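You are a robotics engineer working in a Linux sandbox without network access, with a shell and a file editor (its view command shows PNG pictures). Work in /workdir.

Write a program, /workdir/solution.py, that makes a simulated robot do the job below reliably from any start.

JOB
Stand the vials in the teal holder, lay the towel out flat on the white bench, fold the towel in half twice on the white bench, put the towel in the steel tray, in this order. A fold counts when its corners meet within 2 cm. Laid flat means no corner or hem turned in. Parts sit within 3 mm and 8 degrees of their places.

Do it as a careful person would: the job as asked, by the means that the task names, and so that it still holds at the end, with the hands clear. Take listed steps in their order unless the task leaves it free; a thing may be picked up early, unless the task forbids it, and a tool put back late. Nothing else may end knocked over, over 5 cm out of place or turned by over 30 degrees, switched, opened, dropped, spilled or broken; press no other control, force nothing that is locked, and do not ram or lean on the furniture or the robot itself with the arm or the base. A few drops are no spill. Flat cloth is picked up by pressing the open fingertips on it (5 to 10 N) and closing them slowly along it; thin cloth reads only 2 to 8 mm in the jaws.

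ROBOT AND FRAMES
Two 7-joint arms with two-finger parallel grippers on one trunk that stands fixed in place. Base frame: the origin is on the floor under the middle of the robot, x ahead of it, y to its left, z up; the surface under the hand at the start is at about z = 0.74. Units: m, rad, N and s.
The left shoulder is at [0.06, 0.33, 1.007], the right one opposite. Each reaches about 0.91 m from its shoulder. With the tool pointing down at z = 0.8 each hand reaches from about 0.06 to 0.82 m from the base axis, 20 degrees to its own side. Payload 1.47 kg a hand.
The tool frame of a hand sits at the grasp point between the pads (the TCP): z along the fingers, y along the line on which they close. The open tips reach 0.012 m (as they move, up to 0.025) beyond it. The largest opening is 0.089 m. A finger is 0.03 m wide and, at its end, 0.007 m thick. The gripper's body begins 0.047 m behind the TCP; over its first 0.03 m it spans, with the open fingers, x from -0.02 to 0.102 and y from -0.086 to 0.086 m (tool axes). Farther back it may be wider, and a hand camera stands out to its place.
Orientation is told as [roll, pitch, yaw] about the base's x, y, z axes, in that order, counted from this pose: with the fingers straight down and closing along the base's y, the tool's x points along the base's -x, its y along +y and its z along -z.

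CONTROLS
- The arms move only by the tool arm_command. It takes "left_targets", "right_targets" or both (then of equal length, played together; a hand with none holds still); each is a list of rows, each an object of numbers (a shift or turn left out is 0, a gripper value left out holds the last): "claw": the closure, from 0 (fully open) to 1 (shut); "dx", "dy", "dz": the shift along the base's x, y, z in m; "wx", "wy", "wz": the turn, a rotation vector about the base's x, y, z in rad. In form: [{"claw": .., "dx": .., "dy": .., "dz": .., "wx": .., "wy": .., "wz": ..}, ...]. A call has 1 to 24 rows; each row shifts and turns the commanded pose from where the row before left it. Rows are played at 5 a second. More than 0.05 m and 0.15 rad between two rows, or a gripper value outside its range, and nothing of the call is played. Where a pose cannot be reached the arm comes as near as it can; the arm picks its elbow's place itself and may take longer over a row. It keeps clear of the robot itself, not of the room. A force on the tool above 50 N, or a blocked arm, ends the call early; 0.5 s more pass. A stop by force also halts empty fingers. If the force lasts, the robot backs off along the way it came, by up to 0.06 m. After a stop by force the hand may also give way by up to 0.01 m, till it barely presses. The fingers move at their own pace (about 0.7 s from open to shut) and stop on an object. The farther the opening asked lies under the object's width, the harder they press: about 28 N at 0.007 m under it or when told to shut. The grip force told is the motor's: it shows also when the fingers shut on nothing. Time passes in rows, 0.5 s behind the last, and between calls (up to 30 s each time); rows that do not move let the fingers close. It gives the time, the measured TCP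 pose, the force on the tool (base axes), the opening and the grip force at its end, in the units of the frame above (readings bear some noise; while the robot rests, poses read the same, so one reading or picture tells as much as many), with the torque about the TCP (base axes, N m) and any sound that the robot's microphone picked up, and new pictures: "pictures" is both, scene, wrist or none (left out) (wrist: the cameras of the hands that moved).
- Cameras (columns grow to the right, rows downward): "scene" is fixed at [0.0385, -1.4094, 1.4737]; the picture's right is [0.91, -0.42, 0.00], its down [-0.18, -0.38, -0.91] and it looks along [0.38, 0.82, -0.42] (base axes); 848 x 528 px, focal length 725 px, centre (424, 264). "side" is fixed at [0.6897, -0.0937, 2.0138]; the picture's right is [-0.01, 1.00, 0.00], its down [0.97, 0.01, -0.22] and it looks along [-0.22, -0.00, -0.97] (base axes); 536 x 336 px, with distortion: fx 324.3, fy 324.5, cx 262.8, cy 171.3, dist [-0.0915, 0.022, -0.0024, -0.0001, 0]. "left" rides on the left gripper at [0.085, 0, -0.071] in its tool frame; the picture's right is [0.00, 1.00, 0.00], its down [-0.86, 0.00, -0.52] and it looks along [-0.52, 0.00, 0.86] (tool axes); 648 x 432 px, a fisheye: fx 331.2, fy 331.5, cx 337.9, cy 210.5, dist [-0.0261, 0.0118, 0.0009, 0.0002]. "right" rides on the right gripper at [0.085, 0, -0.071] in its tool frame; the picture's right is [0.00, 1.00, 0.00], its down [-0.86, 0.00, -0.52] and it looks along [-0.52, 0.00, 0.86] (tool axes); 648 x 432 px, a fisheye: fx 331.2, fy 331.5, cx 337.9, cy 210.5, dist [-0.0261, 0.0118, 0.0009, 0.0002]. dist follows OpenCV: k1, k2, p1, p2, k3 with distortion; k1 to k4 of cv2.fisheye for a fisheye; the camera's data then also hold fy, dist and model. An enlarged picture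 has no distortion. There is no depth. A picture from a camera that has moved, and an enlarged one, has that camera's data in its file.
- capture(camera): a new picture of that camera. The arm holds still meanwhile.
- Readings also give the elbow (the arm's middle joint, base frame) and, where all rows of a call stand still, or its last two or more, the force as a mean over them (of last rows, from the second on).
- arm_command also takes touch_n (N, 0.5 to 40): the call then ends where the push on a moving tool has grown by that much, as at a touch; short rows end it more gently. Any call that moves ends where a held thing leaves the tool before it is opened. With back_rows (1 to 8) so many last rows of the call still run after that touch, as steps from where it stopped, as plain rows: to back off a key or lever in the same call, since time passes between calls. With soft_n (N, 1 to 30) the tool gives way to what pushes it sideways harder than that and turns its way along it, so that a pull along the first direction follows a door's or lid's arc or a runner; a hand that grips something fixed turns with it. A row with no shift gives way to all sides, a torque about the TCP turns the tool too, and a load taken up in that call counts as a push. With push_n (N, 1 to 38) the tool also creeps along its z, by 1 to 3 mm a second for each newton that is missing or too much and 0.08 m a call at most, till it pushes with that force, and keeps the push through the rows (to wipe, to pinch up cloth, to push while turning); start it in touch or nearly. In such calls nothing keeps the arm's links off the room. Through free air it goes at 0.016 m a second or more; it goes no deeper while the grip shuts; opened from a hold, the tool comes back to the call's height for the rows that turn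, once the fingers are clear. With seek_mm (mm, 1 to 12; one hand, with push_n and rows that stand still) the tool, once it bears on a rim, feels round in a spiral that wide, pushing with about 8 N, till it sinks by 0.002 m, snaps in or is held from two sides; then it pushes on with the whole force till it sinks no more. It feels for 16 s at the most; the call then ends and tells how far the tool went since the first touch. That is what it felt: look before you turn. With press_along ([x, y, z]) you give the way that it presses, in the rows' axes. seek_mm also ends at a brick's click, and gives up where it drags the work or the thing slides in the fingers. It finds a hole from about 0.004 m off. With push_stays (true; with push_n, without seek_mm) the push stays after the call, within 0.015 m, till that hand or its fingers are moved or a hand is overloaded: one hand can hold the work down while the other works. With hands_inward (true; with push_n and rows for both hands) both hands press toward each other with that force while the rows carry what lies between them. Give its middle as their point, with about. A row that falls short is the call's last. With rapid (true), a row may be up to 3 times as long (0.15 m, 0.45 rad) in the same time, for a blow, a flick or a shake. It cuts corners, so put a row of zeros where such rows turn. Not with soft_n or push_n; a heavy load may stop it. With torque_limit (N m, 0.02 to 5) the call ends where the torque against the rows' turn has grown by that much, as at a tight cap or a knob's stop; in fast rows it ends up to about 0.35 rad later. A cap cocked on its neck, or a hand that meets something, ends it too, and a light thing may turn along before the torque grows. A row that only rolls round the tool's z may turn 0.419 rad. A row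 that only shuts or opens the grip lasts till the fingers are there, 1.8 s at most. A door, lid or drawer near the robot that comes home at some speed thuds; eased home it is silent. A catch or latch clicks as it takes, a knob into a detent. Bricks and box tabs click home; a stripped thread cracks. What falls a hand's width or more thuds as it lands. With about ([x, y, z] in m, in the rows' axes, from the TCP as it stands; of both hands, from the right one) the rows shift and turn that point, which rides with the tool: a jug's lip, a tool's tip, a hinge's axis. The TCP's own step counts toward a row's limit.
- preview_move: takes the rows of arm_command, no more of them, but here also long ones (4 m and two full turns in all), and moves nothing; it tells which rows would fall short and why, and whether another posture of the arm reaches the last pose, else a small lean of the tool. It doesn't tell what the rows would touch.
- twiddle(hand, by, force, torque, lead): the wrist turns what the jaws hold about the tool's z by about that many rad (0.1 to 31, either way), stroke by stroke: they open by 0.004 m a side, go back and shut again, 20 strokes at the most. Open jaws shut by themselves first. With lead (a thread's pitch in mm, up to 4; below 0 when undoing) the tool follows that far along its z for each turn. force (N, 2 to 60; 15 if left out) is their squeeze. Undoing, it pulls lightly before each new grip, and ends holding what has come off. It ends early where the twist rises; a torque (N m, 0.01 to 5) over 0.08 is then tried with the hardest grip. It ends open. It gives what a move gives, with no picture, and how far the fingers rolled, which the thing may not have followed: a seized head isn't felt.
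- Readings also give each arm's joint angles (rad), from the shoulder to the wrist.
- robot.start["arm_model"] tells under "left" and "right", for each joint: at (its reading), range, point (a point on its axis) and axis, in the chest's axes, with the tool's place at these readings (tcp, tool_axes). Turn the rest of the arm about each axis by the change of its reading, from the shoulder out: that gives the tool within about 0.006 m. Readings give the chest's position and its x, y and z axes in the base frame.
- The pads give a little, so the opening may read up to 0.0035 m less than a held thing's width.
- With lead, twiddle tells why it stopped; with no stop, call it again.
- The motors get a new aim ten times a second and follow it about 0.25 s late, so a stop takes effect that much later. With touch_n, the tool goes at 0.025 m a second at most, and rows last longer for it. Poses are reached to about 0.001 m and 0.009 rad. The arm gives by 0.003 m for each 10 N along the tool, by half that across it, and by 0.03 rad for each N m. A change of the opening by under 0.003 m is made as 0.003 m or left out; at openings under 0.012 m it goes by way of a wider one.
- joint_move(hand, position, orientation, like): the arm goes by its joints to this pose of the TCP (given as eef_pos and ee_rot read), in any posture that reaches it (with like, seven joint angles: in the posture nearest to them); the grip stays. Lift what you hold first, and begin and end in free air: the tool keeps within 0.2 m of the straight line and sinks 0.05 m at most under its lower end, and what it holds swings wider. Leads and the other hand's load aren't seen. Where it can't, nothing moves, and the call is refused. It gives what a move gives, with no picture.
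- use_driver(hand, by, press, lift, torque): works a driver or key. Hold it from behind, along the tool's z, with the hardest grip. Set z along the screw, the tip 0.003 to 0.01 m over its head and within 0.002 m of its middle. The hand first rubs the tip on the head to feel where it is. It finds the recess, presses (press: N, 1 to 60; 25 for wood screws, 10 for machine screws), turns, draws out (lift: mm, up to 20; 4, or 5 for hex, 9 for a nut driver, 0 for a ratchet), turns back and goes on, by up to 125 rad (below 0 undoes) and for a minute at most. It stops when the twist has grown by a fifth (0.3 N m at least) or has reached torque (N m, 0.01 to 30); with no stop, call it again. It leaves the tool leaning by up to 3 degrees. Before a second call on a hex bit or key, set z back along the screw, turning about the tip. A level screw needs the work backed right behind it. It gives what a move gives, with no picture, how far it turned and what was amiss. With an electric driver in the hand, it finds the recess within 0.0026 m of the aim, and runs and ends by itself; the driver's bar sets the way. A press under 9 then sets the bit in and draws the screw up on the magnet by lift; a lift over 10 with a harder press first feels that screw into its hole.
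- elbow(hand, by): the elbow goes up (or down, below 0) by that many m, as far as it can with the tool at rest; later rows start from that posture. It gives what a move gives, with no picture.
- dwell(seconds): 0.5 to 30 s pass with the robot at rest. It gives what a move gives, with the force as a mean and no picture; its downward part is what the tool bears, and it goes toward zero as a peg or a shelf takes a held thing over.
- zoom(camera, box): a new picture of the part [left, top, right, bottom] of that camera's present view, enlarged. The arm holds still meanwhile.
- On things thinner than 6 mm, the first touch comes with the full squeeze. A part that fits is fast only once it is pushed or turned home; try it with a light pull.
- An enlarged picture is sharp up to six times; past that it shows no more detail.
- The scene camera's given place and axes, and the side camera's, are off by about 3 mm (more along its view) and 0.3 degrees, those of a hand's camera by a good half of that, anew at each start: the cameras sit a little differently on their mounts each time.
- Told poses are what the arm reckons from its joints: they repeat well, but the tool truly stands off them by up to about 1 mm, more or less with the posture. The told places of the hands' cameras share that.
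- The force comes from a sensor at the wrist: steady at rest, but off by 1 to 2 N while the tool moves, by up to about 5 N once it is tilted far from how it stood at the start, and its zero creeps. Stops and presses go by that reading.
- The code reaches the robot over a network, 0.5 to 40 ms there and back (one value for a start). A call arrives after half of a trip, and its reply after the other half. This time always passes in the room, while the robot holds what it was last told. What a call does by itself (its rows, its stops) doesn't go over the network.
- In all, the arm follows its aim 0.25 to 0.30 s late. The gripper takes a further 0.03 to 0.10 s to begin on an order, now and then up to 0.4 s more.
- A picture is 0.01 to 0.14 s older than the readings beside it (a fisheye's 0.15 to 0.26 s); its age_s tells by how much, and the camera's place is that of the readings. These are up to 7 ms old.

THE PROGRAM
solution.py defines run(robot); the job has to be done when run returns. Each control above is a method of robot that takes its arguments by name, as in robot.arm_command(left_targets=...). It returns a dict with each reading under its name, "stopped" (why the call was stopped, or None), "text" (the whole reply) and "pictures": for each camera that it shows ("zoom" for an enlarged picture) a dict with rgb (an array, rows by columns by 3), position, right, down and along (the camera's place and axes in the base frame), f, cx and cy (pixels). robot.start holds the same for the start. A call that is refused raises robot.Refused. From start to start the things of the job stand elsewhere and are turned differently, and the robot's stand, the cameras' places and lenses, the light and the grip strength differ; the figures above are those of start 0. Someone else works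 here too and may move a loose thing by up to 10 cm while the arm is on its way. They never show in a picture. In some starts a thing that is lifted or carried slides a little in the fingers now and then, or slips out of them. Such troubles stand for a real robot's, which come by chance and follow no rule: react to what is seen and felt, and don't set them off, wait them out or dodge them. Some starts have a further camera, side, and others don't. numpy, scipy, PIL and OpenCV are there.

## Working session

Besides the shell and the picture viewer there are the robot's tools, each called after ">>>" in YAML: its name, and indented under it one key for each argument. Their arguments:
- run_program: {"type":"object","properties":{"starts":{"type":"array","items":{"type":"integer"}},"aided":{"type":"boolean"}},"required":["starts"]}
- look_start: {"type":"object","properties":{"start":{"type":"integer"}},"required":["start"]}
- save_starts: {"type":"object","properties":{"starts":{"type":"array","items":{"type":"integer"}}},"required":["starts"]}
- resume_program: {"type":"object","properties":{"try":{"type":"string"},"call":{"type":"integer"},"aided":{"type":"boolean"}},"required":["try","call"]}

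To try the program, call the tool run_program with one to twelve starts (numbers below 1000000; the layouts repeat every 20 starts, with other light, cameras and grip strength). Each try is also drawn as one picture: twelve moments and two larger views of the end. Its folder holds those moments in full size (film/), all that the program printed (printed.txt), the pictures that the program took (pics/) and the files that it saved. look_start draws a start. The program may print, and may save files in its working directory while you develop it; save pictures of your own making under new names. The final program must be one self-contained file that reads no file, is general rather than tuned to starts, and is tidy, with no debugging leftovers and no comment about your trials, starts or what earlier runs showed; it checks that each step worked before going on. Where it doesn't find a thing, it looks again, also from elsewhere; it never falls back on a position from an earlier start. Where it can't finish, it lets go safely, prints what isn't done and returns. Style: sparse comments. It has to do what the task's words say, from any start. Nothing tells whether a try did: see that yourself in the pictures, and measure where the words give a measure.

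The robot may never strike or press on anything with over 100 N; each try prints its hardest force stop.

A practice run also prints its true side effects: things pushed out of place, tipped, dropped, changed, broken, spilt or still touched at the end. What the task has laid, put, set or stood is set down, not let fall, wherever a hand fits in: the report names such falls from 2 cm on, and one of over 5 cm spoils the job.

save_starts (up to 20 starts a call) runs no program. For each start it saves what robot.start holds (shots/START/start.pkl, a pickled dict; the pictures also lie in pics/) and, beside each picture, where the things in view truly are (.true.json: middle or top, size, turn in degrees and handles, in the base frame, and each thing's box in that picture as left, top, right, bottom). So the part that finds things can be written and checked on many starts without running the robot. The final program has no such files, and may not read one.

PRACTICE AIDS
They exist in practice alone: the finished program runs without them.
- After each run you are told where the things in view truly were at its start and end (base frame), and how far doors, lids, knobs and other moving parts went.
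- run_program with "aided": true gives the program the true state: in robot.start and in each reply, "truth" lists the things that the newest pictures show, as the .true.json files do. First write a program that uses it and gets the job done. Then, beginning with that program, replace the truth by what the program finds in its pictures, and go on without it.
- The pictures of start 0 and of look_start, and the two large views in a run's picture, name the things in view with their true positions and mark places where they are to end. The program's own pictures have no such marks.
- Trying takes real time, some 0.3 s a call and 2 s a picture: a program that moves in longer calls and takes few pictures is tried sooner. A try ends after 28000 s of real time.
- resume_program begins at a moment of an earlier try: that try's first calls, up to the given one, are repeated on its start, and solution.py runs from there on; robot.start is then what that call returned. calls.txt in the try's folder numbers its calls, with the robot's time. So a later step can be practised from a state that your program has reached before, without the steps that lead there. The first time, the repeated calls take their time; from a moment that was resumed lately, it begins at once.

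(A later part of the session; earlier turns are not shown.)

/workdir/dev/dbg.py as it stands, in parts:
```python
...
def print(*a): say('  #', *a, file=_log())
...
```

```bash
cd /workdir; cat dev/tri.py; python3 dev/tri.py runs/085* runs/093* runs/107*
```

```text
# after each diagonal lay: apex offset; then what the next step read and gave
import sys,re,numpy as np
for d in sys.argv[1:]:
    t=open(d+'/log.txt').read().split('== fold_once')[0]; parts=re.split(r'NOTE (\w+)',t); out=[d[5:8]+'/'+d[-3:]]
    for name,body in zip(parts[1::2],parts[2::2]):
        T=re.findall(r'TRUE n\d+ open (\S+) top \S+ (.*) d (.*)',body); W=re.findall(r'widths (.*)',body)
        if not T: continue
        o,c,dd=T[-1]; dd=eval(dd); c=np.array(eval(c))*1000
        s='%s[%s] o%s'%(name[0],'/'.join('%.1f'%(1e3*w) for w in eval(W[-1])) if W else '',o[1:] if o[0]=='0' else o)
        if float(o)<.7:
            i,j=min(((i,j) for i in range(4) for j in range(i)),key=lambda k:np.linalg.norm(c[k[0]]-c[k[1]]))
            if c[i,2]>c[j,2]: i,j=j,i
            s+=' (%d,%d,%d)'%tuple(c[j]-c[i])
        out.append(s)
    print(*out,sep='  ')
085/544  d[2.9/2.0] o.45 (-57,-39,2)  d[2.9/11.7] o.47 (-57,22,3)  h[2.0/2.9] o.97  h[2.9/2.9] o.97
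085/580  d[1.9/1.6] o.50 (-65,6,6)  h[2.7/2.7] o.95
085/581  d[3.0/1.5] o.47 (-73,-49,12)  h[3.0/2.2] o.98
085/583  d[3.6/1.7] o.52 (-95,-22,1)  h[2.3/2.6] o.97  h[2.6/2.6] o.98
085/584  d[2.9/0.0] o.27 (-64,-64,1)  d[2.4/2.0] o.52 (-77,-19,5)  h[2.4/2.9] o.99
085/586  d[2.7/1.6] o.45 (-52,2,1)  h[2.7/2.7] o.94
085/591  d[1.9/1.6] o.49 (-61,10,1)  h[2.4/2.7] o.96  h[2.7/2.7] o.98
085/595  d[2.9/2.3] o.43 (-45,-35,4)  h[2.3/2.9] o.94  h[2.9/2.3] o.98
085/599  d[3.2/1.6] o.47 (-51,8,1)  h[2.9/2.9] o.95
085/604  d[3.2/2.0] o.49 (-65,-16,4)  h[2.4/2.7] o.88  h[2.0/2.4] o.99
085/611  d[2.8/2.0] o.44 (-122,-29,4)  h[3.1/2.8] o.87  h[2.8/2.8] o.98
085/619  d[1.9/1.9] o.45 (-52,-49,0)  h[2.2/3.0] o.94
093/620  d[2.8/2.0] o.44 (-54,-42,6)  h[2.8/2.8] o.98
093/621  d[3.3/1.9] o.45 (-53,8,2)  h[2.2/3.0] o.98
093/622  d[2.9/1.9] o.49 (-73,-37,4)  d[2.9/4.8] o.50 (-87,53,3)  h[2.9/2.9] o.95  h[2.9/2.9] o.97
093/624  d[3.1/2.0] o.50 (-85,-30,1)  h[2.7/2.7] o.99
093/625  d[2.1/2.1] o.43 (-43,2,3)  h[2.3/3.1] o.97  h[2.9/2.9] o.97
093/626  d[2.0/2.0] o.46 (-51,-52,6)  h[2.7/3.2] o.96  h[2.7/2.7] o.98
093/628  d[2.9/1.9] o.49 (-88,-46,4)  d[10.2/2.6] o.42 (-4,-12,4)  h[2.9/2.9] o.45 (1,-11,2)  s[3.8] o.39 (-43,-5,3)  d[3.2/10.9] o.44 (-14,-15,6)
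093/631  d[2.1/2.3] o.45 (-48,-33,0)  h[2.8/2.8] o1.00
093/635  d[2.1/2.4] o.44 (-62,-38,0)  h[2.7/2.7] o1.00
093/639  d[2.9/2.1] o.47 (-25,21,11)  d[2.9/9.6] o.56 (-74,84,5)  h[2.9/2.1] o.94  h[2.1/2.1] o.98
093/644  d[2.0/2.0] o.45 (-53,-1,2)  h[2.0/2.7] o.98
093/659  d[2.7/1.9] o.39 (-76,-72,6)  h[3.5/2.7] o.89  h[3.2/2.7] o.99
107/660  d[2.3/1.9] o.43 (-45,4,2)  h[2.7/3.0] o.98  h[2.7/3.0] o.98
107/661  d[3.2/2.0] o.35 (-42,-37,5)  h[10.8/2.9] o.97  h[2.9/2.9] o.99
107/662  d[2.9/2.0] o.46 (-54,1,6)  h[2.9/2.9] o.98
107/664  d[2.0/2.8] o.25 (50,-24,2)  h[11.6/2.8] o.70  h[6.8/2.4] o.48 (84,-24,0)  d[2.8/2.0] o.50 (-31,27,1)  s[3.2] o.22 (22,-12,13)
107/666  d[1.7/1.7] o.51 (-75,-19,7)  h[2.9/2.4] o.97
107/668  d[2.6/2.0] o.46 (-52,4,2)  h[3.3/2.6] o.97
107/671  d[3.3/2.4] o.43 (-56,-32,8)  h[2.9/2.0] o.98  h[2.9/2.4] o.99
107/675  d[1.6/2.1] o.46 (-57,-22,2)  h[2.3/2.8] o.97
107/679  d[3.2/2.6] o.38 (-69,16,0)  h[2.9/4.5] o.48 (-48,-48,3)  h[10.2/2.6] o.74  h[1.6/2.9] o.64 (-149,51,1)  h[2.6/2.9] o.71
107/684  d[3.2/2.8] o.46 (-57,-53,6)  h[2.0/2.8] o.97
107/691  d[2.4/1.6] o.46 (-61,-18,1)  h[2.8/2.8] o.97
107/699  d[3.6/2.0] o.46 (-58,-40,3)  h[11.2/2.9] o.97  h[2.9/2.9] o.99
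```

```bash
cd /workdir; cat src/c_find.py | sed -n '/^class Cloth/,$p'; SKIP=3 COLS=7 python3 dev/story.py runs/093_start628 runs/107_start664 runs/107_start679 runs/107_start662
```

```text
class Cloth:
    """The towel's outline from above, anticlockwise."""

    def __init__(self, views, outline, whole):
        self.views, self.outline, self.whole = views, outline, whole
        self.box = box_round(outline)
        self.share = area(outline) / TOWEL ** 2
        self.quad = self.fit_quad()
        self.sides = np.linalg.norm(np.roll(self.quad, -1, 0) - self.quad, axis=1)
        self.missing = np.array([np.linalg.norm(outline - p, axis=1).min() for p in self.quad])
        self.flaw = max(self.ragged, self.missing.max() - 0.004)

    def fit_quad(self):
        """The corners in which lines through the four edges meet."""
        corners, lines = self.box.corners(), []
        self.ragged = 0.0
        for a, b in zip(corners, np.roll(corners, -1, 0)):
            u, v = Box(a, unit(b - a), None).local(self.outline).T
            edge = (abs(u / norm(b - a) - 0.5) < 0.38) & (v < 0.5 * self.box.half.min())
            slope, offset = np.polyfit(u[edge], v[edge], 1) if edge.sum() > 9 else (0.0, 0.0)
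            self.ragged = max(self.ragged, np.max(abs(v - slope * u - offset)[edge], initial=0.0))
            normal = across(unit(b - a)) - np.clip(slope, -0.4, 0.4) * unit(b - a)
            lines.append(np.r_[normal, normal @ a + offset])
        pairs = np.stack([np.roll(lines, 1, 0), lines], 1)
        return np.linalg.solve(pairs[..., :2], pairs[..., 2:])[..., 0]

    def misfit(self, length, width):
        """How far the outline is from a rectangle of that size."""
        sides = min(abs(self.sides - size * 2).max() for size in ([length, width], [width, length]))
        return max(sides, self.flaw)

    def edge(self, out):
        """The two ends of the edge that faces that way."""
        i = np.argmax((self.quad + np.roll(self.quad, -1, 0)) @ out)
        return self.quad[i], self.quad[(i + 1) % 4]

    def end(self, corner, out):
        """A corner of the quad, moved along one of its edges to where the views, on average, show the cloth to end."""
        inward = across(out) * np.sign(across(out) @ (self.box.centre - corner))
        shifts = [find_edge(view, corner + 0.03 * inward, out, 0.015) for view in self.views]
        return corner + np.mean([shift for shift in shifts if shift is not None] or 0.0) * out

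    def corners(self):
        """The outline's sharp outer points."""
        before, after = (np.roll(self.outline, k, 0) - self.outline for k in (13, -13))
        angles = (np.arctan2(before[:, 1], before[:, 0]) - np.arctan2(after[:, 1], after[:, 0])) % (2 * np.pi)
        found = []
        for i in np.argsort(angles):
            if angles[i] > 2.6:
                break
            if all(norm(self.outline[i] - c.p) > 0.035 for c in found):
                body = self.outline[np.linalg.norm(self.outline - self.outline[i], axis=1) < 0.045]
                found.append(Corner(self.outline[i], unit(self.outline[i] - body.mean(0)), angles[i]))
        return found


def find_towel(views, z=CLOTH_Z):
    green, seen = mosaic(views, [view.green for view in views], z)
    green = cv2.medianBlur(np.uint8(shrunk(grown(green, 1), 1)), 3)
    contour = max(cv2.findContours(green, cv2.RETR_EXTERNAL, cv2.CHAIN_APPROX_NONE)[0], key=cv2.contourArea, default=None)
    if contour is None or cv2.contourArea(contour) * CELL ** 2 < 0.06 * TOWEL ** 2:
        return None
    outline = PLAN[contour[:, 0, 1], contour[:, 0, 0]]
    if cv2.contourArea(np.float32(outline), True) < 0:
        outline = outline[::-1]
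    tangents = np.roll(outline, -2, 0) - np.roll(outline, 2, 0)
    outline = outline + tangents[:, ::-1] * [0.15, -0.15]
    return Cloth(views, outline, on_plan(shrunk(seen, 3), outline).mean() > 0.98)


def find_clutter(views):
    """Where the plan shows anything but bare bench top or towel: things, edges, the seam to the next bench."""
    def marked(view):
        level = np.uint8(np.clip(view.level * 170, 0, 255))
        marks = ~view.grey | (view.level < 0.4) | (level < 0.85 * cv2.medianBlur(level, 15))
        return grown(marks, 1) & ~grown(shrunk(view.green, 2) | ~view.clear, 16)

    clutter, seen = mosaic(views, [marked(view) for view in views], BENCH_Z)
    return clutter | ~seen


def find_edge(view, middle, out, half_length, reach=0.035):
    """How far beyond a point the towel ends along a direction; None if its edge does not show there."""
    strip = grid(middle, out, (reach, half_length), 0.0005)
    green, clear = np.moveaxis(view.sample(np.dstack([view.green, view.clear]), strip, CLOTH_Z), 2, 0)
    balance = np.cumsum((2 * green - 1) * clear, axis=0)
    shows = (balance.max(0) > 10) & (balance.max(0) - balance[-1] > 4)
    return np.median(balance.argmax(0)[shows] + 1) * 0.0005 - reach if shows.mean() > 0.5 else None


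def find_corner(view, corner, out, outer, close=0.03):
    """A corner seen from close by, where the edges facing out and outer meet; the second is measured that close to it."""
    for way, back, span in ((out, outer, 0.03), (outer, out, close)):
        shift = find_edge(view, corner - span * back, way, span / 2)
        if shift is None:
            return None
        corner = corner + shift * way
    return corner


def find_strip(view, middle, way):
    """The towel folded once, with its crease on the right; the crease's near end may be hidden."""
    left = across(way)
    near, far, crease = corners = [find_corner(view, middle + TOWEL / 2 * u + TOWEL / 4 * v, u, v)
                                   for u, v in ((-way, left), (way, left), (way, -left))]
    print('strip', corners)
    if any(corner is None for corner in corners):
        return None
    spare = norm(far - crease) - TOWEL / 2
    return Strip(near, far, max(spare - 0.002, 0.0)) if max(abs(norm(far - near) - TOWEL), abs(spare)) < FOLD_SLACK else None


def find_middle(view, middle, outer):
    """The middle of a full-length edge seen from close by; None if the edge has moved along itself."""
    ends = [find_edge(view, middle - 0.02 * outer + TOWEL / 2 * way, way, 0.012) for way in (across(outer), -across(outer))]
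    depth = find_edge(view, middle, outer, 0.03)
    print('middle', ends, depth)
    ends = [end for end in ends if end is not None]
    if depth is None or not ends or not -0.02 < max(ends) < 0.013:
        return None
    return middle + depth * outer


def find_tip(view, tip, out):
    cells = grid(tip, out, (0.03, 0.02), 0.001)
    points = cells[shrunk(view.sample(view.green, cells, CLOTH_Z + 0.003) > 0.5, 1)]
    if len(points) < 60:
        return None
    depth = (points - tip) @ out
    end = points[depth > depth.max() - 0.015].mean(0)
    return end + (depth.max() + 0.002 - (end - tip) @ out) * out if depth.max() < 0.025 else None
```

View /workdir/view/s.png

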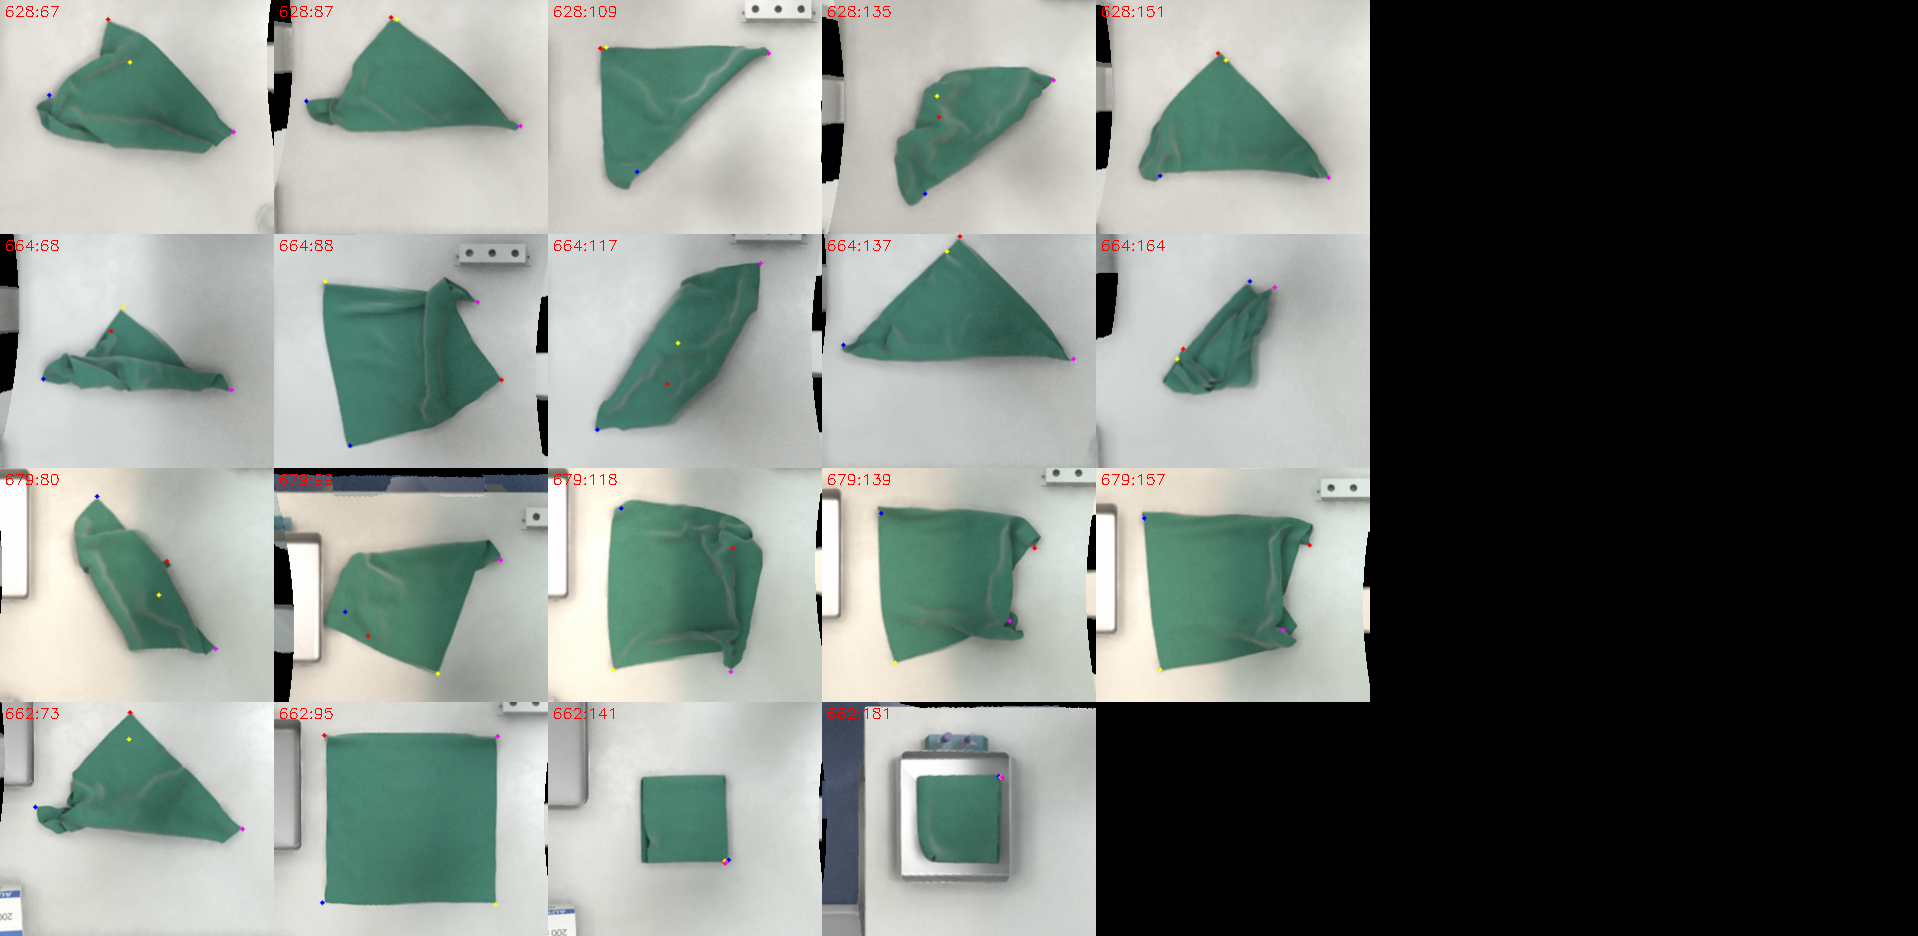

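```bash
cd /workdir; cat > dev/mis.py <<'E'
# outline misfit against the true corner spread, after the second fold and in the tray
import sys,re,numpy as np
for d in sys.argv[1:]:
    t=open(d+'/log.txt').read(); parts=re.split(r'== (\w+)',t); out=[d[5:8]+'/'+d[-3:]]
    for name,body in zip(parts[1::2],parts[2::2]):
        if name not in('fold_again','stow'): continue
        T=re.findall(r'TRUE n\d+ open \S+ top \S+ .* d (\[.*\])',body)
        C=re.findall(r'cloth share (\S+) whole \d ragged (\S+) sides \[(.*?)\] missing \[(.*?)\]',body)
        sh,rag,s,m=C[-1]; s=np.array(s.split(),float); m=np.array(m.split(),float)
        out.append('%s D%3d sides%s rag%3d miss%3d'%(name[-2:],eval(T[-1])[-1],''.join('%4d'%v for v in np.rint(1e3*(s-.179))),1e3*float(rag),1e3*(m.max()-.004)))
    print(*out,sep=' | ')
E
python3 dev/mis.py runs/085* runs/093* runs/107*
```

```text
085/544 | in D 13 sides  -3   1   8   0 rag  2 miss  2 | ow D 11 sides   7   2  -3   1 rag  2 miss  3
085/580 | in D 13 sides   1  -1   0   1 rag  2 miss  0 | ow D  9 sides   1  -3  -1   1 rag  2 miss  0
085/581 | in D  9 sides   0   0   7   2 rag  3 miss  2 | ow D  9 sides   6   2  -7  -2 rag  3 miss  2
085/583 | in D 14 sides  -3   2   6   3 rag  2 miss  2 | ow D 12 sides   8   0  -6  -1 rag  3 miss  2
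085/584 | in D 14 sides   0  -1   3  -5 rag  3 miss  2 | ow D 13 sides   6   2  -3  -1 rag  3 miss  1
085/586 | in D 11 sides   6   0   2   2 rag  3 miss  3 | ow D 11 sides   2  -2   0   0 rag  2 miss  0
085/591 | in D 18 sides -10  -1  10   3 rag  2 miss  6 | ow D 13 sides   7   1  -4  -2 rag  2 miss  4
085/595 | in D 11 sides   1   0   5   3 rag  3 miss  4 | ow D  9 sides   1  -4  -2   0 rag  3 miss  2
085/599 | in D 12 sides  -1   0   7   2 rag  2 miss  1 | ow D 10 sides   5   3  -4  -4 rag  2 miss  2
085/604 | in D 13 sides  -2   1   6   0 rag  3 miss  2 | ow D 11 sides   7   2  -2   0 rag  2 miss  3
085/611 | in D 18 sides  -1   3  12   1 rag  3 miss  4 | ow D 16 sides   9   2  -5   2 rag  2 miss  6
085/619 | in D 12 sides   5   2   3  -1 rag  3 miss  2 | ow D 10 sides   7  -1   0  -3 rag  2 miss  1
093/620 | in D 11 sides   4  -1   2   5 rag  2 miss  2 | ow D 10 sides   3  -3   0   2 rag  2 miss  1
093/621 | in D 12 sides   5  -1   0   2 rag  2 miss  1 | ow D 10 sides   3   4  -3  -7 rag  2 miss  2
093/622 | in D 12 sides  -1   1   7   1 rag  2 miss  0 | ow D  7 sides   2   1  -3  -1 rag  2 miss  0
093/624 | in D358 sides 177  -4 181  -5 rag  3 miss  0
093/625 | in D 15 sides   0  -3   1  -1 rag  2 miss  1 | ow D 11 sides   0  -2   1   1 rag  2 miss  0
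093/626 | in D  9 sides   0   0   6   3 rag  3 miss  3 | ow D 10 sides   3   2  -4  -1 rag  2 miss  2
093/628
093/631 | in D 14 sides   3   3   0   3 rag  3 miss  1 | ow D 10 sides   4  -1   2   0 rag  2 miss  1
093/635 | in D 14 sides   1  -2   1  -5 rag  2 miss  1 | ow D 11 sides   1  -3   1   1 rag  3 miss  0
093/639 | in D 12 sides   0  -1  -2  -1 rag  2 miss  0 | ow D 26 sides   3  -3  -5   1 rag  3 miss  3
093/644 | in D 13 sides   1  -2   2   2 rag  2 miss  1 | ow D 10 sides   1  -4  -2   1 rag  2 miss  1
093/659 | in D  8 sides   5  -2   2   2 rag  3 miss  2 | ow D  9 sides   5   2  -3 -10 rag  2 miss  1
107/660 | in D 12 sides  -1  -1   9   2 rag  2 miss  2 | ow D  9 sides   2  -4  -3  -3 rag  2 miss  0
107/661 | in D 11 sides   4  -4  -2   3 rag  3 miss  4 | ow D  8 sides   4  -3  -4  -5 rag  3 miss  1
107/662 | in D 13 sides  -5   0   3   0 rag  2 miss  3 | ow D 12 sides  -6 -10   4   4 rag  6 miss  9
107/664
107/666 | in D 12 sides   2   1  -2  -2 rag  1 miss  1 | ow D 30 sides   3  -5   6   7 rag  7 miss  3
107/668 | in D 15 sides  -3   1   4   0 rag  2 miss  0 | ow D 18 sides  -1  -5  -1   2 rag  2 miss  3
107/671 | in D 16 sides   1  -5   1   4 rag  4 miss  3 | ow D 10 sides   4  -2   0   1 rag  3 miss  2
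107/675 | in D 13 sides   3   1   3   0 rag  2 miss  0 | ow D 10 sides   2  -3   2   0 rag  2 miss  1
107/679
107/684 | in D 20 sides  -3  -6  10   6 rag  2 miss  3 | ow D 17 sides  11  -2  -4   0 rag  2 miss  6
107/691 | in D 13 sides   2  -1  -1  -2 rag  3 miss  2 | ow D 25 sides  15   2  -4   4 rag 12 miss 13
107/699 | in D 10 sides   3   2  11   3 rag  4 miss  6 | ow D  8 sides   8  -1   2   3 rag  4 miss  3
```

```bash
cd /workdir; cat dev/ed.py; cat dev/final.py; cat src/z_run.py; cat dev/main_all.py; cat dev/build.sh; cat dev/ustory.py
```

```text
class Ed:
    def __init__(s, p): s.p = '/workdir/' + p; s.s = open(s.p).read()
    def rep(s, a, b):
        assert s.s.count(a) >= 1, a[:70]; s.s = s.s.replace(a, b, 1); s.save()
    def between(s, a, b, new):
        i = s.s.index(a); j = s.s.index(b, i) if b else len(s.s); s.s = s.s[:i] + new + s.s[j:]; s.save()
    def save(s): open(s.p, 'w').write(s.s)
# the sources without their logging lines -> solution.py
import glob, re, subprocess
s = ''.join(open(f).read() for f in sorted(glob.glob('/workdir/src/*.py')))
s = re.sub(r"^ *(print\('|peek\(|note\(|if ONCE|if \(c := ).*\n", '', s, flags=re.M)
s = s.replace('range(CYCLES)', 'range(8)')
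assert not re.search(r"peek|note\(|print\('|ONCE|CYCLES", s)
open('/workdir/solution.py', 'w').write(s)
subprocess.run(['python3', '/workdir/dev/lint.py'])


def run(robot):
    arms = Arms(robot)
    bench = Bench(arms)
    work = Vials(arms, bench)
    try:
        work.run()
        work = Towel(arms, bench)
        work.run()
    except (Failed, robot.Refused) as trouble:
        print(f"Stopped: {trouble}. Not done: {', '.join(work.to_do)}.")
        with contextlib.suppress(robot.Refused):
            arms.sync()
            work.give_up()
            arms.rise(LOOK_Z)

def run(robot):
    global PEEK, VARIANT, FOLD_SLACK, CYCLES, ONCE
    PEEK = ('lying',); CYCLES = 5; ONCE = True
    np.set_printoptions(precision=4, suppress=True, legacy='1.25')
    FOLD_SLACK = 0.02
    r = Spy(robot); a = Arms(r); b = Bench(a); r.limit = 2400
    fold, once = Towel.fold_again, Towel.fold_once
    def fold_again(self):
        global PEEK
        PEEK = ('scooped', 'raised', 'lying', 'hang', 'entry'); return fold(self)
    def fold_once(self):
        peek(self, 'lying'); return once(self)
    Towel.fold_again, Towel.fold_once = fold_again, fold_once
    try:
        Vials(a, b).run()
        Towel(a, b).run()
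        print('DONE')
    except Failed as e:
        print('FAILED', e)
    except Exception:
        import traceback; print('FAILED crash', traceback.format_exc())
    print('real', _time.time() - r.t0)
#!/bin/bash
# build.sh [main file]  -> solution.py with the logging wrapper
cd /workdir; cat src/[a-y]_*.py dev/dbg.py ${1:-dev/main.py} > solution.py; python3 dev/lint.py
# ustory.py run-dirs : plan views and outline figures of unaided runs
__name__ = 'x'; exec(open('/workdir/dev/story.py').read())
import json
def lu(f):
    p = json.load(open(f[:-4] + '.json')); p['rgb'] = cv2.imread(f)[:, :, ::-1]; v = View(p); v.rgb = p['rgb']; v.truth = None; return v
def ulooks(d):
    out = []
    for f in sorted(glob.glob(d + '/pics/*_left.png'))[1:]:
        n = int(os.path.basename(f)[:3]); g = '%s/pics/%03d_right.png' % (d, n + 1)
        if os.path.exists(g):
            j = json.load(open(f[:-4] + '.json'))
            if j['position'][2] > 1.1 and abs(j['right'][0]) > .95: out.append((n, f, g))
    return out
if sys.argv[0].endswith('ustory.py'):
    cols = int(os.environ.get('COLS', 8)); ims = []; names = []
    for d in sys.argv[1:]:
        for n, f, g in ulooks(d)[1:][:int(os.environ.get('MAX', 99))]:
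            vs = [lu(f), lu(g)]; c = find_towel(vs)
            if c: print(d[-3:], n + 1, 'sh%.3f' % c.share, (c.sides * 1e3).round().astype(int), 'r%d m%d' % (c.ragged * 1e3, c.missing.max() * 1e3), end=' | ')
            ims.append(plan_image(vs, c.box.centre if c else (0.5, 0), (0.24, 0.28), 0.56 / (1920 // cols))); names.append(d.split('start')[-1] + ':%d' % (n + 1))
        print()
        while len(ims) % cols and not os.environ.get('PACK'): ims.append(np.zeros((9, 90, 3), np.uint8)); names.append('')
    sheet('/workdir/view/s.png', ims, cols, 1920 // cols, names)
```

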